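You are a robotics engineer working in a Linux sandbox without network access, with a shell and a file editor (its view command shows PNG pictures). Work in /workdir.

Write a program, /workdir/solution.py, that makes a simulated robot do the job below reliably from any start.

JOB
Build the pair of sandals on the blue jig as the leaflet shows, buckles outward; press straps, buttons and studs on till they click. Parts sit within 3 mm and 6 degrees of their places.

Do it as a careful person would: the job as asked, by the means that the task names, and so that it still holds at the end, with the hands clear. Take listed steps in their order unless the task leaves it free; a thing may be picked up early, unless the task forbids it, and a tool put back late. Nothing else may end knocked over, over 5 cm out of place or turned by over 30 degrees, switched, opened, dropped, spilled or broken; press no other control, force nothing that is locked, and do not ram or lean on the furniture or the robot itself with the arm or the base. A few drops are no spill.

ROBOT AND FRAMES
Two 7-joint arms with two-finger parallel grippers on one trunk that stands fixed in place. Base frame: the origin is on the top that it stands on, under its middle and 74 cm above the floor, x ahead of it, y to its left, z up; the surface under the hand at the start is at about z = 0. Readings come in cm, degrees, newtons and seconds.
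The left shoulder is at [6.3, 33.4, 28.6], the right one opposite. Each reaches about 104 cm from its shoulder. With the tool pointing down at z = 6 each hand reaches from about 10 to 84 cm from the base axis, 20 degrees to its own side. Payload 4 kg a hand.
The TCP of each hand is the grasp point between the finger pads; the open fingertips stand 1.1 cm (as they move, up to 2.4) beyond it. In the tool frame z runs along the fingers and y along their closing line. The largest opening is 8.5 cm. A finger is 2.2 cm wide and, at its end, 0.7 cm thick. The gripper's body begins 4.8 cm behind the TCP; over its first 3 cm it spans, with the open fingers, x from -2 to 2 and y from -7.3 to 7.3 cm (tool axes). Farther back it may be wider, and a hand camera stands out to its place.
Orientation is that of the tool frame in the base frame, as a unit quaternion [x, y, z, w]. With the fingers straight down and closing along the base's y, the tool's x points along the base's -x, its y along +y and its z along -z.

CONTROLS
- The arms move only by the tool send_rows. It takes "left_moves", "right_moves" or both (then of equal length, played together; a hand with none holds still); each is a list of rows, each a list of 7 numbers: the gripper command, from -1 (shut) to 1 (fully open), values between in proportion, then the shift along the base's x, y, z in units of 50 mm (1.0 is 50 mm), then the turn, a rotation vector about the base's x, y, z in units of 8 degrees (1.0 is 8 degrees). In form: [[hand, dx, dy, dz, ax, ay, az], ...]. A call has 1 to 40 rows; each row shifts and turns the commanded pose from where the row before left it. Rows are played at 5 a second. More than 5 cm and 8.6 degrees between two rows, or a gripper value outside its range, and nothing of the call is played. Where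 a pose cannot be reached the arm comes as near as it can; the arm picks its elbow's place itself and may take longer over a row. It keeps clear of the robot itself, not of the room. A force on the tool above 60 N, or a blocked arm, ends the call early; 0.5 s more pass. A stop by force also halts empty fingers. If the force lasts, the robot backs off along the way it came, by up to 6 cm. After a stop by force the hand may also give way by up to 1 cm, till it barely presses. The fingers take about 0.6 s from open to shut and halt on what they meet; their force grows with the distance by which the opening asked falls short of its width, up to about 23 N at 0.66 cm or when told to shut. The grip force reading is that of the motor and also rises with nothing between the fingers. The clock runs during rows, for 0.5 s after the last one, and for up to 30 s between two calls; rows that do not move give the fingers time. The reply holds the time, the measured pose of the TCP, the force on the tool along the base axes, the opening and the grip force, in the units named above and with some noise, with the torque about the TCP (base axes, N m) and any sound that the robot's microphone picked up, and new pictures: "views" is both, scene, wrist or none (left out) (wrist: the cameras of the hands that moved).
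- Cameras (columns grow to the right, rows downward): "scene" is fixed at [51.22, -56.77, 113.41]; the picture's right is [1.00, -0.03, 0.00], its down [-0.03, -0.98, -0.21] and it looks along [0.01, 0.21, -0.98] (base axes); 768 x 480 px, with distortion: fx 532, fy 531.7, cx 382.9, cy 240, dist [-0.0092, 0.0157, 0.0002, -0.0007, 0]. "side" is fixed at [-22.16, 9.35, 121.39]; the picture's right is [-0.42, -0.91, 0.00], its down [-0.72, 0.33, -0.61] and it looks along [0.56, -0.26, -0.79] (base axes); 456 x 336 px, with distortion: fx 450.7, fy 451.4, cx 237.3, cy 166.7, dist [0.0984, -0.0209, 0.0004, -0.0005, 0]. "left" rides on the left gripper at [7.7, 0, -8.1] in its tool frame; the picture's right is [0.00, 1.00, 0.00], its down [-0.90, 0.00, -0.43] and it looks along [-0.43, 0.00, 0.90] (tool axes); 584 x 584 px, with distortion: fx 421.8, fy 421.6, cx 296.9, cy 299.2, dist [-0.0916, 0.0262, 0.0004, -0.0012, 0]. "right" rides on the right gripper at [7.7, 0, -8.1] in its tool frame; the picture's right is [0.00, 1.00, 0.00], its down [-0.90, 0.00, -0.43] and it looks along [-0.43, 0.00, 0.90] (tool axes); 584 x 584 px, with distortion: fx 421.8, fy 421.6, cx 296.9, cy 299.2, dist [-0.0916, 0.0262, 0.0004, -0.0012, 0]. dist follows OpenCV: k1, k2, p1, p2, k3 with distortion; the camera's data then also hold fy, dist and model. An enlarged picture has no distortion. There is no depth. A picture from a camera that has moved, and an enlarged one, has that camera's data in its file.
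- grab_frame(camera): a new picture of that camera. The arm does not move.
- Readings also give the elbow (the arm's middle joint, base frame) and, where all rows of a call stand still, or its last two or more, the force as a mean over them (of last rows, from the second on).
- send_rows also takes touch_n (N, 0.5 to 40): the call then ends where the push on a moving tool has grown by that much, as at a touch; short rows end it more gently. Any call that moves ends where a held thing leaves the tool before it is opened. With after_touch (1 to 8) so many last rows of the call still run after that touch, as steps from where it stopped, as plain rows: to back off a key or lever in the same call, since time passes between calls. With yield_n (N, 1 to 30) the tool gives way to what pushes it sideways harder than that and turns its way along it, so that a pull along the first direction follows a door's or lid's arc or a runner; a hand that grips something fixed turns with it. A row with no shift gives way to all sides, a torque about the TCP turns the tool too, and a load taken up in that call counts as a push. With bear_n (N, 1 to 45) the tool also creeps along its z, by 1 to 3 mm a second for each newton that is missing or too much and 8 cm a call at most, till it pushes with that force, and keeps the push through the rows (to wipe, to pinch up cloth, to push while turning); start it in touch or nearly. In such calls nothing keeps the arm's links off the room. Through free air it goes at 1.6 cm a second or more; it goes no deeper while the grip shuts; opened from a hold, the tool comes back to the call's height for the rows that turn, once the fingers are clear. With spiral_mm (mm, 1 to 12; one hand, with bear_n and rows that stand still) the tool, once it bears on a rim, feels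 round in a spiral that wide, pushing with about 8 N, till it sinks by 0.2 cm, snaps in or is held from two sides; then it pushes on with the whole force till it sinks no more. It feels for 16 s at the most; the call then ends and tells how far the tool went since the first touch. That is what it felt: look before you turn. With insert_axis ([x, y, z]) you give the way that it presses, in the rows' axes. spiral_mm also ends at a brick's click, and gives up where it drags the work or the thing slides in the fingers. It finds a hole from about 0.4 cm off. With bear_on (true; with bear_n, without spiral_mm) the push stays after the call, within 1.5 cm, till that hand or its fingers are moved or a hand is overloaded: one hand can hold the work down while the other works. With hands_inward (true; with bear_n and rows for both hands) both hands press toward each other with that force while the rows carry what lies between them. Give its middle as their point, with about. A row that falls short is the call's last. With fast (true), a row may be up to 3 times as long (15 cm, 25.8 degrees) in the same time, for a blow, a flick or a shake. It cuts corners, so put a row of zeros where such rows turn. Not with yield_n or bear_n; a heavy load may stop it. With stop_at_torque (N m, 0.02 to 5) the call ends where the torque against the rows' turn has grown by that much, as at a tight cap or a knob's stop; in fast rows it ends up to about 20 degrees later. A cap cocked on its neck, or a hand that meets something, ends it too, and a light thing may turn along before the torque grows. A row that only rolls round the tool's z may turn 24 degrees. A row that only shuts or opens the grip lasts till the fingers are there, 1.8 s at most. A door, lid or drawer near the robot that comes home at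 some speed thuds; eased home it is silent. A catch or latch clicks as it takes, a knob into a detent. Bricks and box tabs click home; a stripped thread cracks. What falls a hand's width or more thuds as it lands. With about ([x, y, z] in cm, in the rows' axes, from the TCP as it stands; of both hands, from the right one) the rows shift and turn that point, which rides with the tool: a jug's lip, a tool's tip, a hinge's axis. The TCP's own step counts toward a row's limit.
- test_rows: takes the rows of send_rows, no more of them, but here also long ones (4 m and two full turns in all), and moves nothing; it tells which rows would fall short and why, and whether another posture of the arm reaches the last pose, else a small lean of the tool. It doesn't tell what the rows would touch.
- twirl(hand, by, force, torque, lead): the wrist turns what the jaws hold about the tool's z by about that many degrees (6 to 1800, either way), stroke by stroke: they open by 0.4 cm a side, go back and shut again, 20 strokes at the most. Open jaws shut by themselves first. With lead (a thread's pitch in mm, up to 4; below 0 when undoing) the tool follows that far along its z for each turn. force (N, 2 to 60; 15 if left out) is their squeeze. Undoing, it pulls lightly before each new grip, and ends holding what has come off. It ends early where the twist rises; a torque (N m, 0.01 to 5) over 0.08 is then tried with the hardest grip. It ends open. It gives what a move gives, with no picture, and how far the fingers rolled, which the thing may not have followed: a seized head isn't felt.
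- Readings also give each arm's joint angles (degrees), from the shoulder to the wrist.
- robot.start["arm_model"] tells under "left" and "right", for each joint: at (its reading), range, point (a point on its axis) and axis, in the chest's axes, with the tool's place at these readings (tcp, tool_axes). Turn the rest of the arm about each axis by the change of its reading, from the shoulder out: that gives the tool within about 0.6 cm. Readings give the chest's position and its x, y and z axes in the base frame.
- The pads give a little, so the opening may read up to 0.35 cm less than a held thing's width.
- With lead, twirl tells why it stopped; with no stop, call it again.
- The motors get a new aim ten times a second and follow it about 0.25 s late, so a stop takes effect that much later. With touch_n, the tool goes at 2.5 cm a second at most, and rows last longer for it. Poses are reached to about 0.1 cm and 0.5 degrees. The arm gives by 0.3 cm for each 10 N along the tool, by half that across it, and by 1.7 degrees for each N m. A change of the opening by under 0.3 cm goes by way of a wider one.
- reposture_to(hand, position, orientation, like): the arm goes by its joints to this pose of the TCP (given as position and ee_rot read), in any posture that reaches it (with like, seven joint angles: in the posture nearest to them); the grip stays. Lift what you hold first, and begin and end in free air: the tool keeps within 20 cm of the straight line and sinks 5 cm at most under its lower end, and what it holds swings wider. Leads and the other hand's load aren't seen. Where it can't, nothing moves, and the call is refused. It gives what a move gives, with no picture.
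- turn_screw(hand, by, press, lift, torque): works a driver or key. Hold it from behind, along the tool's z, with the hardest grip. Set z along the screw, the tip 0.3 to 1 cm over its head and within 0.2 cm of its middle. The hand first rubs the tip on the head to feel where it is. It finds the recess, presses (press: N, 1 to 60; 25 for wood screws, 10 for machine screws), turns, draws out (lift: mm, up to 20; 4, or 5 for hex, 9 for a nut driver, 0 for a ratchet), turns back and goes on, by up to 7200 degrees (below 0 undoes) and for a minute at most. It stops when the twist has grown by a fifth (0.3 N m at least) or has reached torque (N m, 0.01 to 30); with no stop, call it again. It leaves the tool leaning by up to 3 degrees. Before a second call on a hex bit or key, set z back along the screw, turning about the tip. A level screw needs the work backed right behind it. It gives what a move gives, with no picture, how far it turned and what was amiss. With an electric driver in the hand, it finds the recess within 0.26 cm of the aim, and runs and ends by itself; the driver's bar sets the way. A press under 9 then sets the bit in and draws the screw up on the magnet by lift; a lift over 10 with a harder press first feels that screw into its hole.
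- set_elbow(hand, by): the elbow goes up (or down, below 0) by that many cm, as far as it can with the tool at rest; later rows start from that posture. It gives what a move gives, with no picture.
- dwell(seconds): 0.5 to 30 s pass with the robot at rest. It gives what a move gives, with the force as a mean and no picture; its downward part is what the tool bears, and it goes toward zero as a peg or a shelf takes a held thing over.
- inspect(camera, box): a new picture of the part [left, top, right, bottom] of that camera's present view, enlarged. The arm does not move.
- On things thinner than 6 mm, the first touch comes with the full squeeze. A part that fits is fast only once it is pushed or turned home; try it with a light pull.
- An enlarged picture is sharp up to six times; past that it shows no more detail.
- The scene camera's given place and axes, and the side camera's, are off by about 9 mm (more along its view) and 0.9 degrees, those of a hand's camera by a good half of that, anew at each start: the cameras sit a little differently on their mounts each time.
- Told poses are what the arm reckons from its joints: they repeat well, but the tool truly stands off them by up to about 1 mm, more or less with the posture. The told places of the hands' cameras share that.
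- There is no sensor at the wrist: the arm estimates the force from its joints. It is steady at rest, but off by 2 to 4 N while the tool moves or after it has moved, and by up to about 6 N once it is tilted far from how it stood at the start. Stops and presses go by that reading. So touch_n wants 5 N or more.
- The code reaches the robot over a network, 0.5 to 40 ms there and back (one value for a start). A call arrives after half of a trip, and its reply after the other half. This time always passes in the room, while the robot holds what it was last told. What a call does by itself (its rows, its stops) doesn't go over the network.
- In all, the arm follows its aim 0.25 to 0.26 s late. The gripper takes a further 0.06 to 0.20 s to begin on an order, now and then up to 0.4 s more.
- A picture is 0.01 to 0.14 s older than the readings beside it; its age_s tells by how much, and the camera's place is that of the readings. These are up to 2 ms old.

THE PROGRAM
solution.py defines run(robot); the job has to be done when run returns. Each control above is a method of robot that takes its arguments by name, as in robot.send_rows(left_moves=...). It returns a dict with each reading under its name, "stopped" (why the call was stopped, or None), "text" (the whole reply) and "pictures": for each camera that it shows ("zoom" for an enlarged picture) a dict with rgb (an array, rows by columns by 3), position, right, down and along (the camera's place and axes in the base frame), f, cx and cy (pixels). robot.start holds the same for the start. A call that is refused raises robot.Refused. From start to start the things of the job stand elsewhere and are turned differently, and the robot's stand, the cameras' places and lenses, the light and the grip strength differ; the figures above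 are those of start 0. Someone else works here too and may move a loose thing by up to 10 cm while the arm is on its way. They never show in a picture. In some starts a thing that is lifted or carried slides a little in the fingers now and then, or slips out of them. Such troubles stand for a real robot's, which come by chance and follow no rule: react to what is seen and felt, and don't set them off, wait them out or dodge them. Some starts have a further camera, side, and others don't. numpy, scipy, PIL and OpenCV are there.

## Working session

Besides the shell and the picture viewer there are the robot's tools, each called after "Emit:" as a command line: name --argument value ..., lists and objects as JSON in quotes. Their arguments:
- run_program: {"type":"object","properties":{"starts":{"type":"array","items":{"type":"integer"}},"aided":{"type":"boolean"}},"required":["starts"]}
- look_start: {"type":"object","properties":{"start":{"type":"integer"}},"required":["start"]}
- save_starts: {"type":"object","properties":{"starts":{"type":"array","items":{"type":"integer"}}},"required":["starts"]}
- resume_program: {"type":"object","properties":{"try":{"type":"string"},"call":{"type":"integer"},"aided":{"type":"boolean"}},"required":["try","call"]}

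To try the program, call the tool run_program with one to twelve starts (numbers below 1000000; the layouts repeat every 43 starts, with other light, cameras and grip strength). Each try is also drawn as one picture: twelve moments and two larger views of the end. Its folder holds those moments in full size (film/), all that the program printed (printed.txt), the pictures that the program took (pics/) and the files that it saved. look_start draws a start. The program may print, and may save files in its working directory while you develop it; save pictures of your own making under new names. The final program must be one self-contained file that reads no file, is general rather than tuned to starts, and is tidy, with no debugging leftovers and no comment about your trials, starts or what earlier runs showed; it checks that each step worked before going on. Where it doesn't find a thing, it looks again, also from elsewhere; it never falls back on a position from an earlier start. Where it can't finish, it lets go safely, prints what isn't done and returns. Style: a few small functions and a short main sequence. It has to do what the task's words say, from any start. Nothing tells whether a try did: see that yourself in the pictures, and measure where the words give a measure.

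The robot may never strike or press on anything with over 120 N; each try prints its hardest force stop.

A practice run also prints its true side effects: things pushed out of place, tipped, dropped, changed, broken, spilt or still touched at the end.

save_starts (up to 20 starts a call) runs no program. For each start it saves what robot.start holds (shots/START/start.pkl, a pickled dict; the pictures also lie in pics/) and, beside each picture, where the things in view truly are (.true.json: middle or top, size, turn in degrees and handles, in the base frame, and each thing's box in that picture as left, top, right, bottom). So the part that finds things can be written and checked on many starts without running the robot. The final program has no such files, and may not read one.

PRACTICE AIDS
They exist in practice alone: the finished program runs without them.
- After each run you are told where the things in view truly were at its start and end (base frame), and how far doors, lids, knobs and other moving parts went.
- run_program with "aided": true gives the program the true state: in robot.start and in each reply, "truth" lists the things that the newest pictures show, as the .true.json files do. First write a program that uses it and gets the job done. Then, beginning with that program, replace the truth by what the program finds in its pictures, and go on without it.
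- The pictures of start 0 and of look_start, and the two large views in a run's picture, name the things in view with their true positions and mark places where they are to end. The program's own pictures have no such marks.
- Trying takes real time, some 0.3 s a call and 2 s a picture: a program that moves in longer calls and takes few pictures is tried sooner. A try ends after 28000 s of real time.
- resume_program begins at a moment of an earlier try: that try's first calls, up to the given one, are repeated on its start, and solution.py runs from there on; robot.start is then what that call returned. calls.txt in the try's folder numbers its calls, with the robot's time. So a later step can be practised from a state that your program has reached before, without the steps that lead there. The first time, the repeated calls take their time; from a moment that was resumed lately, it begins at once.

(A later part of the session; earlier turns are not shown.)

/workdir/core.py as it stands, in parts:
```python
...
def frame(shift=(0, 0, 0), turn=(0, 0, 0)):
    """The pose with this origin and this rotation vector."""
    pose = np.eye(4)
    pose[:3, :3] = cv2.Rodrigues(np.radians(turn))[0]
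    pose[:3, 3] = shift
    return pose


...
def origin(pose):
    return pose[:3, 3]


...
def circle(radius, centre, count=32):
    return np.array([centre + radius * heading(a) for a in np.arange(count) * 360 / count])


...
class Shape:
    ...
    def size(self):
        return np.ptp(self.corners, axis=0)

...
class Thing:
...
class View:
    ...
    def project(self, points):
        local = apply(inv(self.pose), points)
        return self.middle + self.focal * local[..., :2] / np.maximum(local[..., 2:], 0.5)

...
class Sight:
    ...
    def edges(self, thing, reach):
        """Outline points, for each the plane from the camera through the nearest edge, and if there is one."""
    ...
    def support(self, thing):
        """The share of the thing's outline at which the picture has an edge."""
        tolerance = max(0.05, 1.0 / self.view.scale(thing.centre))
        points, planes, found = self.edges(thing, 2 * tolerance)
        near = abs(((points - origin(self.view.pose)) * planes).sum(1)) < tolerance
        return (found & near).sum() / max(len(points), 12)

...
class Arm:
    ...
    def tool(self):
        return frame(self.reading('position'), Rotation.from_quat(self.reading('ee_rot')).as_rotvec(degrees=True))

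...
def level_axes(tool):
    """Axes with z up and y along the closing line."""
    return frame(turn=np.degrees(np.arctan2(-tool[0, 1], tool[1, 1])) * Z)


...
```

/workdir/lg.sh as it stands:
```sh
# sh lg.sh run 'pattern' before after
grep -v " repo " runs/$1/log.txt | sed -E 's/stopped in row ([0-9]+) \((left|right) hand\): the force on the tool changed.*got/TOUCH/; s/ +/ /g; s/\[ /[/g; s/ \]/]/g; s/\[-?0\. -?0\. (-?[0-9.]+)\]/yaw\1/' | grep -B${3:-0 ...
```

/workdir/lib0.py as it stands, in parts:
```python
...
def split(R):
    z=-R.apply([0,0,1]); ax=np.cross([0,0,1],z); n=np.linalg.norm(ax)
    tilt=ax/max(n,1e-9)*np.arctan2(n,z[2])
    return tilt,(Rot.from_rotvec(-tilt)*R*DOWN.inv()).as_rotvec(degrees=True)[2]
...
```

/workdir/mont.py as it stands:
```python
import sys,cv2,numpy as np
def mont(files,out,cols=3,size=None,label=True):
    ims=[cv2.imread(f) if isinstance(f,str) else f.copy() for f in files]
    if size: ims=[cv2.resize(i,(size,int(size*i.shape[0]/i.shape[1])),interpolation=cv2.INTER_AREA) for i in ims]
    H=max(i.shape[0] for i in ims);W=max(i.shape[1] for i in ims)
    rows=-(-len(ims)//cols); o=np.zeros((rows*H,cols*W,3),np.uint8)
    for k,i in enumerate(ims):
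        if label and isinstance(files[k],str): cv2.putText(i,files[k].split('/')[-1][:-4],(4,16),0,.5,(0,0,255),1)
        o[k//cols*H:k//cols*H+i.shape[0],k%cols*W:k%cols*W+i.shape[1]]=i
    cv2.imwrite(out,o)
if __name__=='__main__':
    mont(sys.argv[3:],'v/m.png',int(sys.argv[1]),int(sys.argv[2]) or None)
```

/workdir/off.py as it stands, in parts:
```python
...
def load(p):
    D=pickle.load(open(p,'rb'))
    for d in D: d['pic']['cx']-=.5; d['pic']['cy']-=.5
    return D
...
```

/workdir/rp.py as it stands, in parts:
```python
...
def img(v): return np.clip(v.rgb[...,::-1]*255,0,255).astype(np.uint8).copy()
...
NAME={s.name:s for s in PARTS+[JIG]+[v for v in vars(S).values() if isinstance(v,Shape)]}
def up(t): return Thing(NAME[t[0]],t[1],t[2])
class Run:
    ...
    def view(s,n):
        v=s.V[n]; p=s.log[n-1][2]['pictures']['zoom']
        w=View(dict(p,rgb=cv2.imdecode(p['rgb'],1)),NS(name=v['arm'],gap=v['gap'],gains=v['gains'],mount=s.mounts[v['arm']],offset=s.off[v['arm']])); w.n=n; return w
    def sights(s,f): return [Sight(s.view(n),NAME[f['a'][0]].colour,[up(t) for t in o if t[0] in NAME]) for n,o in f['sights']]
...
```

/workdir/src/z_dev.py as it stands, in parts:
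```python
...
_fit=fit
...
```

```bash
cd /workdir && sh lg.sh 012_start0 'slipped out' 14 8 1; echo; sh lg.sh 012_start0 'fingers missed' 12 2 1; echo;  sh lg.sh 012_start1 'fingers missed the heel' 10 1 1; echo; sh lg.sh 012_start1 'fingers missed the small' 10 1 1
```

```text
 seat err [0.02 0.06 -0.13]
 #261 t478 send r p[22.02 -8.97 7.17] Fyaw2. gap 2.81 stops so far: 1, the hardest at 60 N
 #262 t481 send r p[24.01 -11.88 17.73] F[0. -1. 1.] gap 2.81 stops so far: 1, the hardest at 60 N
 #263 t482 send r p[24.01 -11.87 17.71] F[-0. -1. 1.] gap 8.48 stops so far: 1, the hardest at 60 N
 fit #264 put_down right middle strap [0.08 0.02 -0.] yaw0.9 0.96
 fit #264 put_down right middle strap [-0.12 0.03 -0.11] [0.2 0.6 -0.1] 0.98
 rec #266 right middle strap [21.78 -8.63 -0.] yaw135.7 0.98
PLAN right middle strap [21.78 -8.63 -0.] yaw-44.3 0.98 right tilt 0 cost 34 11 home
 fit #268 pick_up right middle strap [-0.04 0. 0.] yaw-0.1 0.97
 #269 t492 send r p[21.93 -8.64 4.27] Fyaw2. gap 6.80 stops so far: 1, the hardest at 60 N
 #270 t494 send r p[21.88 -8.75 3.31] F[0. -1. 1.] gap 6.80 stops so far: 1, the hardest at 60 N
 #271 t496 send r p[21.89 -8.74 3.31] Fyaw1. gap 5.53 stops so far: 1, the hardest at 60 N
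 fit #272 check_load right middle strap [0. 0.03 -0.] yaw0.1 0.87
 #273 t498 send r p[21.81 -8.68 13.84] F[1. -1. -1.] gap 5.53 stops so far: 1, the hardest at 60 N
! the right middle strap slipped out
 #275 t503 send r p[54.63 -26.01 14.12] F[0. 1. -0.] gap 8.52 stops so far: 1, the hardest at 60 N
 #276 t504 send r p[54.59 -26. 19.16] Fyaw-0. gap 8.52 stops so far: 1, the hardest at 60 N
 rec #278 right toe strap [55.57 -58.56 0.] yaw130.7 0.96
 rec #297 left heel strap [54.32 -5.08 0.] yaw-134.4 0.25
! the part is nowhere to be seen
 rec #301 right toe strap [55.69 -58.7 0.] yaw130.7 0.91
PLAN right toe strap [55.69 -58.7 0.] yaw-49.3 0.91 right tilt 0 cost 20 6 home
 REFUSED reposture_to it found no way there; nothing moved [12. 0. 0. 62. 0. 110. 18.]

 #429 t736 send r p[60.6 -28.33 14.37] Fyaw-1. gap 8.52 stops so far: 1, the hardest at 60 N
 fit #430 put_down green button [-0.22 0.03 -0.] yaw1.1 0.98
 fit #430 put_down green button [0.11 -0.08 -0.16] [-0.1 0.5 0.4] 1.00
 rec #432 yellow stud [73.76 -20.29 0.] yaw-2.3 1.00
PLAN yellow stud [73.76 -20.29 0.] yaw-2.3 1.0 right tilt 0 cost 10 14 home
 fit #434 pick_up yellow stud [0.05 -0.02 0.] yaw-1.5 1.00
 #435 t746 send r p[73.82 -20.3 3.67] Fyaw1. gap 3.16 stops so far: 1, the hardest at 60 N
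 #436 t748 send r p[73.77 -20.28 2.77] Fyaw1. gap 3.16 stops so far: 1, the hardest at 60 N
 #437 t749 send r p[73.77 -20.28 2.77] Fyaw1. gap 0.00 stops so far: 1, the hardest at 60 N
 #438 t750 send r p[73.77 -20.28 2.76] Fyaw1. gap 2.99 stops so far: 1, the hardest at 60 N
 #439 t753 send r p[73.78 -20.32 13.26] F[-0. 1. 0.] gap 2.99 stops so far: 1, the hardest at 60 N
 #440 t754 send r p[73.78 -20.32 13.25] F[-0. 1. 0.] gap 8.52 stops so far: 1, the hardest at 60 N
! the fingers missed the yellow stud
 rec #450 yellow button [49.15 11.61 -0.] yaw-1.4 1.00
 rec #452 yellow stud [77.91 -29.41 0.] yaw0.5 1.00

 rec #105 yellow stud [50.11 3.06 0.] yaw3.2 1.00
 rec #107 heel cushion [67.49 -12.32 -0.] yaw-2.1 0.98
PLAN heel cushion [67.49 -12.32 -0.] yaw-2.1 0.98 right tilt 0 cost 6 12 home
 fit #109 pick_up heel cushion [-0.01 0.03 -0.] yaw-0.1 0.97
 #110 t206 send r p[67.5 -12.29 4.17] F[0. 1. -1.] gap 3.45 
 #111 t207 send r p[67.48 -12.23 3.24] F[1. 0. -2.] gap 3.45 
 #112 t208 send r p[67.49 -12.24 3.24] Fyaw-1. gap 0.00 
 #113 t210 send r p[67.49 -12.24 3.24] F[1. 0. -1.] gap 3.20 
 #114 t212 send r p[67.54 -12.33 13.75] F[1. 1. -2.] gap 3.20 
 #115 t213 send r p[67.52 -12.32 13.67] Fyaw-1. gap 8.53 
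! the fingers missed the heel cushion
 rec #121 heel cushion [62.53 -6.39 -0.] yaw-3.5 0.99

 fit #444 put_down small flower [0.01 -0.01 -0.] yaw0.8 1.00
 fit #444 put_down small flower [-0. -0.05 -0.18] [1.4 -0. 0.] 1.00
 rec #446 small flower [30.34 -0.3 -0.] yaw17. 0.96
PLAN small flower [30.34 -0.3 -0.] yaw17. 0.96 right tilt 0 cost 10 20 home
 fit #448 pick_up small flower [0. 0.03 -0.] yaw0.6 1.00
 #449 t748 send r p[30.32 -0.25 3.44] Fyaw-1. gap 3.40 stops so far: 1, the hardest at 67 N
 #450 t749 send r p[30.41 -0.19 3.09] F[1. -2. -1.] gap 3.45 stops so far: 1, the hardest at 67 N TOUCH
 #451 t751 send r p[30.42 -0.18 3.11] F[1. -0. -1.] gap 3.25 stops so far: 1, the hardest at 67 N
 #452 t753 send r p[30.32 -0.27 13.03] Fyaw-2. gap 3.20 stops so far: 1, the hardest at 67 N
 #453 t754 send r p[30.32 -0.26 13.03] F[1. 0. -1.] gap 8.47 stops so far: 1, the hardest at 67 N
! the fingers missed the small flower
 rec #455 small flower [30.35 -0.33 -0.] yaw17.5 0.93
```

View /workdir/runs/012_start0/film.png

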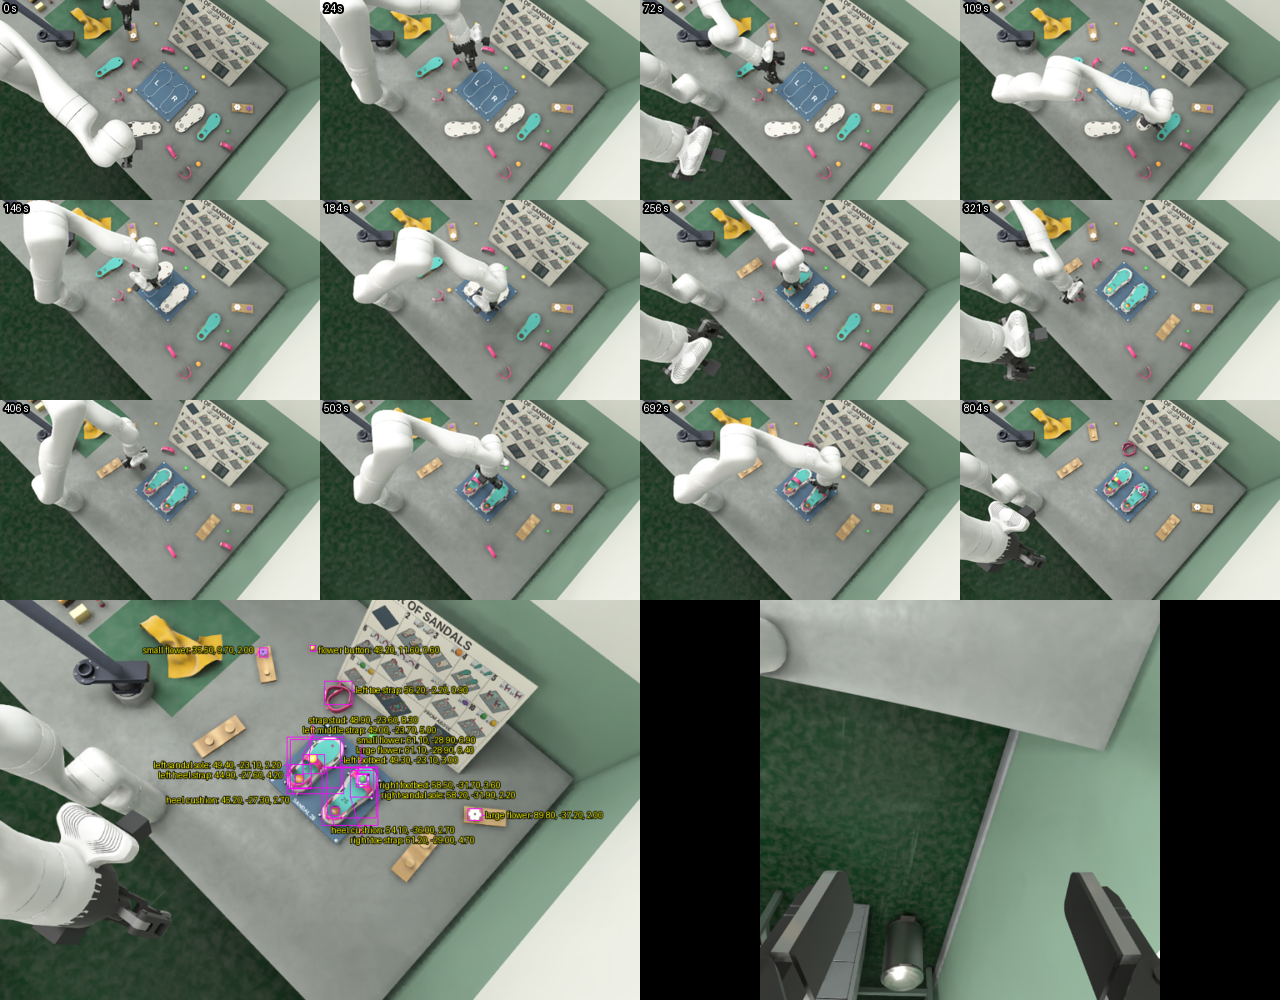

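```bash
cd /workdir && sed -i 's/s\/ +\/ \/g;/s\/stops so far: ([0-9]+), the hardest at\/S\\1\/; s\/ +\/ \/g;/' lg.sh && for s in 0 1; do n=$(grep -n -m1 "stops so far" runs/012_start$s/log.txt | cut -d: -f1); sed -n "$((n-7)),$((n+3))p" runs/012_start$s/log.txt | cut -c1-260; echo; done; grep -B7 -A1 "slipped out" runs/012_start7/log.txt runs/012_start0/log.txt -h| cut -c1-200; cat runs/012_start*/printed.txt | grep -v '^!' | cut -c1-300
```

```text
  hover err [0.04 0.07 1.63]
   #236 t419 send r p[ 48.79 -23.82   6.42] F[-1.  0.  1.] gap 5.53  
  hover err [-0.06 -0.03  1.31]
   #237 t420 send r p[ 48.9  -23.79   6.29] F[-1.  1.  0.] gap 5.53  
  hover err [0.05 0.   1.18]
   #238 t423 send r p[ 48.91 -23.77   5.02] F[-0.  1.  4.] gap 5.53  
  seat err [ 0.06  0.02 -0.09]
   #239 t426 send r p[ 48.83 -23.7    4.71] F[-3. -0.  3.] gap 5.53  heard: snap stops so far: 1, the hardest at 60 N stopped in row 10 (right hand): the force on the tool passed its limit at 60 N (the readings are from after the stop); the commanded pose is n
  press err [-0.02  0.09 -0.4 ]
   #240 t427 send r p[ 48.95 -23.72   4.7 ] F[-1.  0.  1.] gap 6.53  stops so far: 1, the hardest at 60 N
   #241 t429 send r p[ 48.71 -23.62  13.85] F[-0.  1. -1.] gap 6.53  stops so far: 1, the hardest at 60 N

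   #386 t644 send r p[ 85.9  -40.1   12.68] F[ 1.  0. -1.] gap 3.20  
   #387 t650 repo r p[31.73 -1.86 12.69] F[ 1. -0. -1.] gap 3.20 [  66   30    2  108   24   51 -124] 
  fit #388 check_load large flower [ 0. -0. -0.] [ 0.  -0.   0.1] 0.82
   #389 t653 send r p[34.39 -3.88  4.18] F[-2.  0. 22.] gap 3.20  
  fit #390 check_load large flower [ 0.    0.01 -0.  ] [-0. -0. -0.] 0.95
   #391 t655 send r p[34.37 -3.92  4.14] F[-6. -4. 51.] gap 3.20  
  hover err [0.14 0.23 1.73]
   #392 t656 send r p[34.39 -3.86  4.2 ] F[-2.  0.  2.] gap 3.20  stops so far: 1, the hardest at 67 N stopped in row 4 (right hand): the force on the tool passed its limit at 67 N (the readings are from after the stop); the commanded pose is now the measured 
  hover err [0.16 0.29 1.79]
   #393 t658 send r p[34.44 -3.86  4.09] F[-1. -3. 37.] gap 3.20  stops so far: 1, the hardest at 67 N
  hover err [0.21 0.29 1.68]

  fit #44 pick_up left sole [-0.04 -0.08 -0.  ] [-0.  0.  0.] 0.83
   #45 t100 send l p[ 16.45 -16.51   3.48] F[-1.  0. -2.] gap 7.11  
   #46 t101 send l p[ 16.46 -16.58   2.53] F[-1. -0. -1.] gap 7.11  
   #47 t103 send l p[ 16.46 -16.58   2.56] F[-1.  0.  1.] gap 6.08  
  fit #48 check_load left sole [ 0.03 -0.09 -0.  ] [-0.  -0.  -0.2] 0.59
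   #49 t105 send l p[ 16.46 -16.53  13.  ] F[-0.  0. -0.] gap 6.08  
   #50 t107 repo l p[ 35.51 -15.58  13.09] F[-0. -1. -0.] gap 0.00 [57 44 -3 74  2 62 75] heard: thud stopped (left hand): the held thing left the tool; the commanded pose is now the measured one
! the left sole slipped out
   #51 t108 send l p[ 35.49 -15.58  13.08] F[ 0. -1.  0.] gap 8.47  
--
  fit #152 pick_up left footbed [ 0.05 -0.02  0.  ] [ 0.  -0.   0.1] 0.88
   #153 t276 send l p[17.44 -0.42  5.12] F[-1. -0.  1.] gap 5.24  
   #154 t277 send l p[17.51 -0.45  4.03] F[-1.  1.  0.] gap 5.24  
   #155 t279 send l p[17.5  -0.5   4.13] F[-0.  1.  3.] gap 4.10  
  fit #156 check_load left footbed [ 0.16  0.01 -0.  ] [-0.  -0.  -1.9] 0.77
   #157 t281 send l p[17.43 -0.41 12.9 ] F[-1.  1. -0.] gap 0.00  stopped in row 8 (left hand): the held thing left the tool; the commanded pose is now the measured one
   #158 t284 repo l p[ 36.44 -14.8   12.9 ] F[ 0.  0. -2.] gap 0.00 [56 44 -3 75  2 62 76] 
! the left footbed slipped out
   #159 t285 send l p[ 36.42 -14.88  12.92] F[-0.  1. -0.] gap 8.47  
--
  fit #268 pick_up right middle strap [-0.04  0.    0.  ] [-0.  -0.  -0.1] 0.97
   #269 t492 send r p[21.93 -8.64  4.27] F[0. 0. 2.] gap 6.80  stops so far: 1, the hardest at 60 N
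   #270 t494 send r p[21.88 -8.75  3.31] F[ 0. -1.  1.] gap 6.80  stops so far: 1, the hardest at 60 N
   #271 t496 send r p[21.89 -8.74  3.31] F[ 0. -0.  1.] gap 5.53  stops so far: 1, the hardest at 60 N
  fit #272 check_load right middle strap [ 0.    0.03 -0.  ] [-0.   0.   0.1] 0.87
   #273 t498 send r p[21.81 -8.68 13.84] F[ 1. -1. -1.] gap 5.53  stops so far: 1, the hardest at 60 N
   #274 t501 repo r p[ 54.76 -26.53  14.06] F[ 0. -1.  0.] gap 0.00 [ 7 34  0 91  1 54 37] stops so far: 1, the hardest at 60 N stopped (right hand): the held thing left the tool; the commanded pose i
! the right middle strap slipped out
   #275 t503 send r p[ 54.63 -26.01  14.12] F[ 0.  1. -0.] gap 8.52  stops so far: 1, the hardest at 60 N
END sim 804 real 986 cpu 53 pics 147
END sim 926 real 1201 cpu 53 pics 161
END sim 1048 real 1522 cpu 55 pics 182
END sim 956 real 1383 cpu 57 pics 170
END sim 906 real 1214 cpu 58 pics 162
END sim 812 real 1042 cpu 57 pics 150
```

```bash
cd /workdir && grep -m1 "force on the tool changed" runs/012_start0/log.txt | cut -c50-400; python3 - <<'E'
import pickle
s,L=pickle.load(open('runs/012_start0/log.pkl','rb'))
seen=set()
import re
for n,k,r in L:
    if isinstance(r,dict) and r.get('stopped'):
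        t=re.sub(r'[0-9.]+','N',r['stopped']).replace('left','right')
        if t not in seen: seen.add(t); print(n,repr(r['stopped']))
print([k for k in L[100][2]])
E
sh lg.sh 012_start0 'PLAN heel cushion' 0 28 1; for s in 0 1 3 4 6 7; do echo "== $s"; grep -E "^PLAN|heard" runs/012_start$s/log.txt | sed -E 's/PLAN ([a-z ]+).*/\n\1/; s/.*heard: ([a-z, ]*).*/ \1/; s/ stop.*//' | tr -d '\n' ; echo; done
```

```text
 -0.  0.] gap 4.17  stopped in row 4 (right hand): the force on the tool changed by as much as was asked; the commanded pose now lies on the row's line, as far along as the tool got
send_rows "stopped in row 4 (right hand): the force on the tool changed by as much as was asked; the commanded pose now lies on the row's line, as far along as the tool got"
send_rows 'stopped in row 10 (right hand): the force on the tool passed its limit at 60 N (the readings are from after the stop); the commanded pose is now the measured one'
reposture_to 'stopped (right hand): the held thing left the tool; the commanded pose is now the measured one'
['stopped', 'text', 'time', 'left_position', 'left_ee_rot', 'left_contact_force', 'left_moment', 'left_finger_gap', 'left_gripper_force', 'left_joint angles', 'left_elbow', 'right_position', 'right_ee_rot', 'right_contact_force', 'right_moment', 'right_finger_gap', 'right_gripper_force', 'right_joint angles', 'right_elbow', "right joints allow a turn about the tool's z of", 'chest position', 'chest axes', 'pictures']
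PLAN heel cushion [68.54 -64.78 -0.] yaw-0.1 0.98 right tilt 0 cost 18 14 home
 fit #88 pick_up heel cushion [0.03 0.07 -0.] yaw-2.2 1.00
 #89 t173 send r p[68.59 -64.74 4.24] F[-0. 2. 2.] gap 3.43 
 #90 t174 send r p[68.61 -64.64 3.1] Fyaw2. gap 3.43 
 #91 t176 send r p[68.62 -64.67 3.2] F[-1. 1. 3.] gap 2.16 
 fit #92 check_load heel cushion [-0. 0.02 0.] yaw0.1 0.97
 #93 t178 send r p[68.53 -64.76 13.6] Fyaw1. gap 2.16 
 fit #95 check_load heel cushion [0.05 -0. 0.] yaw0.1 0.47
! SLIP heel cushion [0.4 -0.01 -0.54] [0.01 -7.51 0.03] 0.94
 fit #95 aim_at right sole [-0.02 -0.21 -0.] yaw0.2 0.79
 #96 t184 send r p[53.98 -36.09 7.29] F[-1. -1. 1.] gap 2.16 
 fit #97 check_load heel cushion [-0.01 -0.01 0.] yaw0. 0.96
 fit #97 aim_at right sole [0.02 -0.24 -0.] yaw-0.2 0.68
 #98 t185 send r p[53.92 -36.24 7.05] Fyaw2. gap 2.16 
 hover err [-0.04 -0.05 1.08]
 #99 t186 send r p[53.95 -36.23 6.91] F[0. -1. 2.] gap 2.16 
 hover err [-0.01 -0.04 0.94]
 #100 t187 send r p[53.97 -36.14 6.74] Fyaw2. gap 2.16 
 hover err [0.01 0.05 0.77]
 #101 t189 send r p[53.91 -36.11 5.82] F[1. -0. 2.] gap 2.16 
 seat err [-0.05 0.08 -0.15]
 #102 t190 send r p[54.04 -36.14 5.83] F[0. -1. 1.] gap 3.25 
 #103 t192 send r p[54.02 -36.16 13.64] Fyaw1. gap 3.25 
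 #104 t194 send r p[54.01 -36.16 13.66] Fyaw-0. gap 8.52 
 fit #105 put_down heel cushion [-0.31 0. 0.] yaw1.2 0.88
 fit #105 put_down heel cushion [-0.1 0.03 0.12] [1.3 3. -0.8] 0.93
 rec #107 heel cushion [34.6 -26.98 -0.] yaw2.8 1.00
PLAN heel cushion [34.6 -26.98 -0.] yaw2.8 1.0 right tilt 0 cost 76 4 home
 fit #109 pick_up heel cushion [-0. 0.17 -0.] yaw-0.4 1.00
== 0
right sole left sole heel cushion heel cushion left footbed right footbed left heel strap  snapright heel strap  snapleft middle strap  snapright middle strap right middle strap right toe strap  snaplarge flower small flower small flower green button  snapyellow stud yellow stud  snap pop
== 1
right sole left sole heel cushion heel cushion heel cushion left footbed right footbed right heel strap  snapleft heel strap  snapright middle strap  snapleft middle strap  snapleft toe strap  snapright toe strap  snaplarge flower large flower large flower small flower small flower small flower small flower small flower small flower yellow button  snapgreen button  snap popgreen stud  snap popyellow stud  snap pop
== 3
left sole right sole heel cushion heel cushion right footbed left footbed right heel strap  snapleft heel strap  snapleft middle strap right middle strap  snapleft toe strap  snapright toe strap right toe strap  snaplarge flower large flower small flower small flower green button  pop snapyellow button  snap, popyellow stud green stud  snap pop
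== 4
left sole right sole heel cushion heel cushion right footbed left footbed right heel strap  thudleft heel strap  snapleft middle strap  snapright middle strap  snap popright toe strap  snapleft toe strap large flower large flower small flower small flower yellow button  snapgreen button  snap popyellow stud  snapgreen stud  snap
== 6
right sole left sole heel cushion heel cushion right footbed left footbed right heel strap right heel strap  snapleft heel strap  snapright middle strap  snapleft middle strap  snap popright toe strap right toe strap left toe strap  snap popright toe strap right toe strap right toe strap large flower  snapsmall flower yellow button  pop snapgreen stud  snap pop snapyellow stud  snap snap, pop snap
== 7
left sole  thudright sole left sole heel cushion heel cushion left footbed right footbed left footbed right heel strap  snapleft heel strap  snapright middle strap  snap popleft middle strap left middle strap  snapleft toe strap  snap poplarge flower small flower yellow button  snapgreen stud  snapyellow stud  snap pop
```

```bash
cd /workdir; for s in 1 4 6 7; do echo "== $s"; sh lg.sh 012_start$s 'pop' 3 1 3 | grep -v "hover" | cut -c1-110; done
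```

```text
== 1
 #518 t854 send r p[61.04 -29.16 9.9] F[-0. 1. 0.] gap 1.40 heard: snap S1 67 N
 seat err [0.05 0.05 -0.07]
 #519 t857 send r p[61.28 -29.05 9.79] F[-3. 1. 20.] gap 1.40 heard: pop S1 67 N
 press err [0.29 0.16 -0.18]
--
 #539 t884 send r p[57.52 -32.76 10.41] F[3. 1. 2.] gap 2.00 heard: snap S1 67 N
 seat err [0.02 0.04 -0.13]
 #540 t886 send r p[57.69 -32.75 10.35] F[-1. 1. 22.] gap 2.00 heard: pop S1 67 N
 press err [0.19 0.05 -0.19]
--
 #561 t914 send r p[48.87 -23.67 10.4] F[2. 2. 1.] gap 2.00 heard: snap S1 67 N
 seat err [0.03 0.03 -0.11]
 #562 t917 send r p[48.95 -23.61 10.32] F[-1. 1. 24.] gap 2.00 heard: pop S1 67 N
 press err [0.11 0.09 -0.19]
== 4
 seat err [0.01 -0.01 -0.11]
 #278 t510 send r p[43.72 -25.28 4.7] F[-6. -0. 30.] gap 5.51 heard: snap
 press err [-0.03 0.03 -0.34]
 #279 t513 send r p[43.67 -25.29 4.81] F[0. 2. 1.] gap 6.53 heard: pop
 #280 t515 send r p[43.76 -25.27 12.5] F[0. 1. 0.] gap 6.53 
--
 #552 t865 send r p[47.1 -21.71 10.08] F[0. 1. 4.] gap 1.39 heard: snap
 seat err [-0.02 -0.05 -0.11]
 #553 t867 send r p[47.32 -21.59 9.81] F[-1. 2. 23.] gap 1.39 heard: pop
 press err [0.2 0.07 -0.38]
== 6
 seat err [0.18 -0.02 -0.09]
 #370 t585 send l p[32.79 -6.29 4.72] F[-2. 6. 24.] gap 5.54 head pan, tilt: [-18.0, 63.1]
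 press err [0.17 0. -0.27]
 #371 t586 send l p[32.82 -6.29 4.72] F[-0. -2. 2.] gap 6.51 head pan, tilt: [-18.0, 63.1] heard: pop
 #372 t588 send l p[32.59 -6.19 12.67] F[-0. 1. 0.] gap 6.51 head pan, tilt: [-18.0, 63.1]
--
 seat err [0.17 0.06 -0.02]
 #419 t682 send l p[37.62 -6.37 4.3] F[1. 2. 20.] gap 7.14 head pan, tilt: [-18.0, 63.1] heard: snap
 press err [0.2 -0.03 -0.38]
 #420 t684 send l p[37.59 -6.35 4.41] F[1. -1. 0.] gap 8.11 head pan, tilt: [-18.0, 63.1] heard: pop
 #421 t686 send l p[37.49 -6.2 12.22] F[-0. 1. -1.] gap 8.11 head pan, tilt: [-18.0, 63.1]
--
 #498 t800 send r p[38.02 -5.96 9.84] F[5. 1. 11.] gap 1.40 head pan, tilt: [-18.0, 63.1]
 press err [0.43 0.15 -0.46]
! MISS yellow button
 #499 t801 send r p[37.12 -6.29 11.13] F[0. 1. -1.] gap 1.40 head pan, tilt: [-18.0, 63.1] heard: pop
 fit #500 check_load yellow button [-0.04 0.04 -0.] yaw0.1 0.55
== 7
 seat err [-0.05 -0.01 -0.04]
 #280 t495 send r p[47.37 -21.87 4.69] F[-9. -4. 26.] gap 5.51 heard: snap
 press err [-0.06 0.04 -0.4]
 #281 t497 send r p[47.39 -21.83 4.81] Fyaw1. gap 6.54 heard: pop
 #282 t499 send r p[47.33 -22.11 12.71] F[-2. -2. 0.] gap 6.54 
--
 seat err [0.01 -0.03 -0.13]
 #360 t625 send r p[41.78 -9.4 4.25] F[-6. -4. 23.] gap 7.11 heard: snap
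 press err [0.02 -0.04 -0.49]
 #361 t627 send r p[41.8 -9.37 4.37] F[-1. 0. -0.] gap 8.13 heard: pop
 #362 t629 send r p[41.55 -9.42 12.29] F[-1. -0. -1.] gap 8.13 
--
 #481 t801 send l p[38.45 -12.91 10.46] F[-0. 1. 3.] gap 2.01 heard: snap
 seat err [0.07 -0.03 -0.16]
 #482 t803 send l p[38.46 -13.08 10.4] F[-4. 4. 20.] gap 2.01 heard: pop
 press err [0.08 -0.2 -0.22]
```

```bash
cd /workdir && cat > t27.py <<'E'
import pickle,sys,glob,re,numpy as np
for d in sorted(glob.glob('runs/'+sys.argv[1])):
    s,L=pickle.load(open(d+'/log.pkl','rb')); print('==',d)
    name=None; names={}
    for l in open(d+'/log.txt'):
        if l.startswith('PLAN'): name=l[5:l.index('[')]
        m=re.match(r' +#(\d+)',l)
        if m: names[int(m[1])]=name
    out={}
    for i,(n,k,r) in enumerate(L,1):
        if n!='send_rows' or isinstance(r,str): continue
        h='left' if 'left_moves' in k else 'right'
        if not re.search('strap|button|stud',names[i]): continue
        if k.get('touch_n') in (7,32) or r.get('heard'):
            F=r[h+'_contact_force']; M=np.linalg.norm(r[h+'_moment'])
            out.setdefault(names[i],[]).append('%s z%.2f F%.0f/%.0f M%.1f%s%s'%({7:'d',32:'P'}.get(k.get('touch_n'),'o'),r[h+'_position'][2],F[2],np.hypot(*F[:2]),M,'T' if r['stopped'] else '',' <%s>'%r['heard'] if r.get('heard') else ''))
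    for k,v in out.items(): print(k.split(' ',1)[1],'|'.join(v[-3:]))
E
python3 t27.py '012*'
```

```text
== runs/012_start0
heel strap  d z6.50 F3/2 M0.3|P z6.45 F18/13 M0.2 <snap>
heel strap  d z6.45 F2/1 M0.2 <snap>|P z6.37 F25/8 M0.2
middle strap  d z5.02 F4/1 M0.2|P z4.71 F3/3 M0.3T <snap>
middle strap  d z7.31 F5/1 M0.2
toe strap  d z5.61 F2/0 M0.3T|d z5.37 F3/1 M0.1T|P z4.49 F7/2 M0.2 <snap>
button  d z10.26 F2/1 M0.1|P z10.03 F17/4 M0.1 <snap>
stud  d z10.40 F4/1 M0.1 <snap>|P z10.29 F27/6 M0.2 <pop>
== runs/012_start1
heel strap  d z7.41 F-2/1 M0.0T|d z6.56 F1/3 M0.3|P z6.44 F24/7 M0.4 <snap>
heel strap  d z6.50 F-0/1 M0.2|P z6.36 F25/8 M0.2 <snap>
middle strap  d z5.00 F1/4 M0.3|P z4.89 F22/4 M0.2 <snap>
middle strap  d z5.69 F0/1 M0.1T|P z4.87 F7/5 M0.3 <snap>
toe strap  d z5.48 F2/1 M0.3T|d z4.58 F2/1 M0.1|P z4.37 F17/13 M0.2 <snap>
toe strap  d z4.58 F0/4 M0.2|P z4.41 F18/4 M0.2 <snap>
button  d z9.85 F1/2 M0.1 <snap>|P z9.82 F22/3 M0.4
button  d z9.90 F0/1 M0.1 <snap>|P z9.79 F20/3 M0.2 <pop>
stud  d z10.41 F2/3 M0.2 <snap>|P z10.35 F22/1 M0.5 <pop>
stud  d z10.40 F1/2 M0.1 <snap>|P z10.32 F24/2 M0.3 <pop>
== runs/012_start3
heel strap  d z7.51 F3/1 M0.2T|d z6.41 F4/1 M0.4 <snap>|P z6.41 F4/1 M0.2T
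heel strap  d z6.54 F1/2 M0.2|P z6.43 F17/6 M0.3 <snap>
middle strap  d z6.14 F3/2 M0.3T|d z6.05 F4/1 M0.2T|d z6.14 F3/1 M0.2T
middle strap  d z6.00 F2/2 M0.2T|d z5.07 F-0/2 M0.3|P z4.88 F28/6 M0.3 <snap>
toe strap  d z5.59 F3/1 M0.2T|d z4.60 F3/3 M0.4|P z4.45 F30/8 M0.4 <snap>
toe strap  d z5.70 F4/1 M0.2T|d z4.60 F4/2 M0.2 <snap>|P z4.49 F33/7 M0.1
button  o z11.54 F1/1 M0.4 <pop>|d z10.75 F2/1 M0.2T <snap>|P z9.96 F11/6 M0.3
button  d z9.96 F2/2 M0.1|P z9.76 F29/5 M0.3 <snap, pop>
stud  P z9.02 F3/1 M0.1|d z10.34 F-0/1 M0.2|P z9.11 F1/2 M0.2
stud  d z10.43 F5/3 M0.3 <snap>|P z10.36 F31/3 M0.2 <pop>
== runs/012_start4
heel strap  o z16.66 F1/1 M0.2 <thud>
heel strap  d z6.48 F3/0 M0.2|P z5.94 F24/2 M0.2 <snap>
middle strap  d z5.14 F-1/2 M0.1|P z4.92 F15/6 M0.3 <snap>
middle strap  d z4.93 F4/2 M0.3|P z4.70 F30/6 M0.3 <snap>|o z4.81 F1/2 M0.4 <pop>
toe strap  d z5.57 F1/1 M0.3T|d z4.52 F4/1 M0.3|P z4.30 F26/4 M0.5 <snap>
toe strap  d z5.51 F3/1 M0.3T|d z5.61 F2/1 M0.2T|d z5.57 F2/2 M0.3T
button  d z9.55 F3/1 M0.4T|d z9.03 F2/3 M0.5T|P z8.27 F11/5 M0.3
button  d z10.08 F4/1 M0.5 <snap>|P z9.81 F23/2 M0.3 <pop>
stud  d z11.16 F1/1 M0.4T|d z10.49 F4/0 M0.4 <snap>|P z10.01 F23/1 M0.5
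stud  d z10.39 F4/2 M0.3 <snap>|P z10.27 F26/4 M0.3
== runs/012_start6
heel strap  d z6.16 F3/2 M0.5|d z6.39 F1/1 M0.2 <snap>|P z6.23 F20/6 M0.4
heel strap  d z7.50 F1/1 M0.4T|d z7.23 F-0/2 M0.3T|P z6.43 F12/2 M0.3 <snap>
middle strap  d z4.84 F2/1 M0.2 <snap>|P z4.73 F21/7 M0.6
middle strap  d z4.90 F4/4 M0.2 <snap>|P z4.72 F24/6 M0.4|o z4.72 F2/2 M0.2 <pop>
toe strap  d z6.05 F1/1 M0.2T
toe strap  d z4.66 F3/4 M0.2|P z4.30 F20/2 M0.5 <snap>|o z4.41 F0/1 M0.2 <pop>
button  o z11.13 F-1/1 M0.2 <pop>|d z9.90 F0/1 M0.3 <snap>|P z9.62 F26/3 M0.3
stud  d z10.31 F1/2 M0.3T <snap>|P z9.77 F20/2 M0.1 <pop>|o z9.82 F1/1 M0.3 <snap>
stud  d z11.05 F3/1 M0.2T|d z10.37 F2/2 M0.2 <snap, pop>|P z9.83 F20/4 M0.4 <snap>
== runs/012_start7
heel strap  d z6.50 F2/2 M0.6 <snap>|P z6.19 F23/7 M0.3
heel strap  d z6.42 F5/0 M0.2 <snap>|P z5.99 F25/4 M0.1
middle strap  d z5.05 F2/3 M0.2|P z4.69 F26/10 M0.2 <snap>|o z4.81 F1/1 M0.1 <pop>
middle strap  d z7.27 F1/0 M0.2|d z4.90 F5/3 M0.4 <snap>|P z4.67 F28/9 M0.3
toe strap  d z4.61 F2/1 M0.1|P z4.25 F23/7 M0.1 <snap>|o z4.37 F-0/1 M0.2 <pop>
button  d z9.96 F4/1 M0.2 <snap>|P z9.64 F21/3 M0.2
stud  d z10.43 F6/3 M0.3 <snap>|P z10.29 F25/5 M0.2
stud  d z10.46 F3/1 M0.1 <snap>|P z10.40 F20/6 M0.1 <pop>
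```

```bash
cd /workdir && cat > t28.py <<'E'
from rp import *
import sys
from collections import defaultdict
def lvl(T,z): return frame([*T[:2,3],z],np.degrees(np.arctan2(T[1,0],T[0,0]))*Z)
Q=defaultdict(list); cases=[]
for st in (0,1,3,4,6,7):
    r=Run('012_start%d'%st); prev=None
    for f in r.fits:
        if f['who']=='check_load':
            v=r.view(f['n']); ax=level_axes(v.tool); si=r.sights(f)
            if prev['who']=='pick_up':
                t=up(f['b']); t.pose=lvl(t.pose,prev['b'][1][2,3]); big=t.shape.size.max()>4; sl=(.3,.1,.1*big,big,big,1.5)
                t=S._fit(t,si,(.3,.3,0,0,0,2),.3); t=S._fit(t,si,sl,.3,ax); load=Thing(t.shape,inv(v.tool)@t.pose,t.support); k=0
            elif k<3:
                k+=1
                held=Thing(load.shape,v.tool@load.pose); a=S._fit(held,si,sl,.3,ax); d=norm(a.centre-held.centre); s0=si[0].support(held)
                if d>.1 or a.support<.8*load.support:
                    print(st,f['n'],k,load.shape.name,'ref %.2f same %.2f fit %.2f d %.2f'%(load.support,s0,a.support,d)); k=9; cases.append((st,f['n'],load.shape.name,load.pose,load.support))
                else: Q[load.shape.name.split(' ',1)[1]].append((d,a.support/load.support,s0/load.support,load.support))
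        prev=f
for k,v in Q.items(): v=np.array(v); print(k,len(v),'dmax %.2f'%v[:,0].max(),'min ratio',v[:,1:].min(0))
pickle.dump(cases,open('slips.pkl','wb'))
E
python3 t28.py
```

```text
0 167 3 right footbed ref 0.94 same 0.51 fit 0.93 d 0.10
0 210 1 right heel strap ref 1.00 same 0.76 fit 0.76 d 0.03
0 234 2 left middle strap ref 0.85 same 0.64 fit 0.62 d 0.01
0 254 1 right middle strap ref 0.99 same 0.39 fit 0.92 d 0.38
0 315 2 right toe strap ref 0.98 same 0.79 fit 0.77 d 0.01
1 222 1 right heel strap ref 0.99 same 0.72 fit 0.74 d 0.01
1 250 1 left heel strap ref 0.97 same 0.74 fit 0.74 d 0.03
1 274 2 right middle strap ref 0.81 same 0.62 fit 0.60 d 0.02
1 295 1 left middle strap ref 0.86 same 0.67 fit 0.65 d 0.02
1 319 2 left toe strap ref 0.96 same 0.76 fit 0.77 d 0.03
3 244 2 left middle strap ref 0.94 same 0.52 fit 0.47 d 0.12
3 308 3 right middle strap ref 0.84 same 0.63 fit 0.64 d 0.02
3 555 3 green button ref 0.78 same 0.46 fit 0.78 d 0.16
4 250 2 left middle strap ref 0.85 same 0.55 fit 0.55 d 0.03
4 421 3 large flower ref 0.94 same 0.55 fit 0.67 d 0.10
6 298 1 left heel strap ref 0.96 same 0.71 fit 0.72 d 0.04
6 328 2 right middle strap ref 0.83 same 0.54 fit 0.52 d 0.05
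6 350 2 left middle strap ref 0.74 same 0.56 fit 0.59 d 0.02
6 414 2 left toe strap ref 0.93 same 0.74 fit 0.74 d 0.01
6 500 3 yellow button ref 0.90 same 0.51 fit 0.00 d 0.11
7 204 1 left footbed ref 0.98 same 0.40 fit 0.97 d 0.14
7 224 1 right heel strap ref 0.96 same 0.75 fit 0.76 d 0.02
7 245 1 left heel strap ref 0.97 same 0.71 fit 0.73 d 0.01
7 269 2 right middle strap ref 0.87 same 0.66 fit 0.63 d 0.05
7 317 2 left middle strap ref 0.86 same 0.54 fit 0.51 d 0.05
sole 24 dmax 0.05 min ratio [0.92 0.86 0.93]
cushion 25 dmax 0.02 min ratio [0.91 0.91 0.9 ]
footbed 27 dmax 0.07 min ratio [0.91 0.88 0.77]
heel strap 13 dmax 0.05 min ratio [0.83 0.8  0.93]
middle strap 14 dmax 0.04 min ratio [0.82 0.79 0.74]
toe strap 24 dmax 0.09 min ratio [0.84 0.84 0.86]
flower 39 dmax 0.07 min ratio [0.88 0.87 0.86]
button 19 dmax 0.03 min ratio [1.   0.88 0.78]
stud 25 dmax 0.02 min ratio [0.98 0.96 0.89]
```

```bash
cd /workdir && cat > t29.py <<'E'
from rp import *
import sys
C={(a,b):c for a,b,*c in pickle.load(open('slips.pkl','rb'))}
ims=[]
for st,n in ((3,244),(4,250),(7,317),(0,254),(1,222),(6,414)):
    r=Run('012_start%d'%st); name,pose,ref=C[st,n]; f=[g for g in r.fits if g['n']==n][0]; v=r.view(n); si=r.sights(f)
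    a=S._fit(Thing(NAME[name],v.tool@pose),si,(.3,.1,.1,1,1,1.5),.3,level_axes(v.tool)); im=img(v)
    P,pl,fo=si[0].edges(a,.1); near=abs(((P-origin(v.pose))*pl).sum(1))<.05
    for u,ok in zip(v.project(P),fo&near): cv2.circle(im,tuple(np.round(u).astype(int).tolist()),1,(0,255,0) if ok else (0,255,255),-1)
    ims.append(im)
mont(ims,'v/m.png',3,584)
E
python3 t29.py
```

```text
(no output)
```

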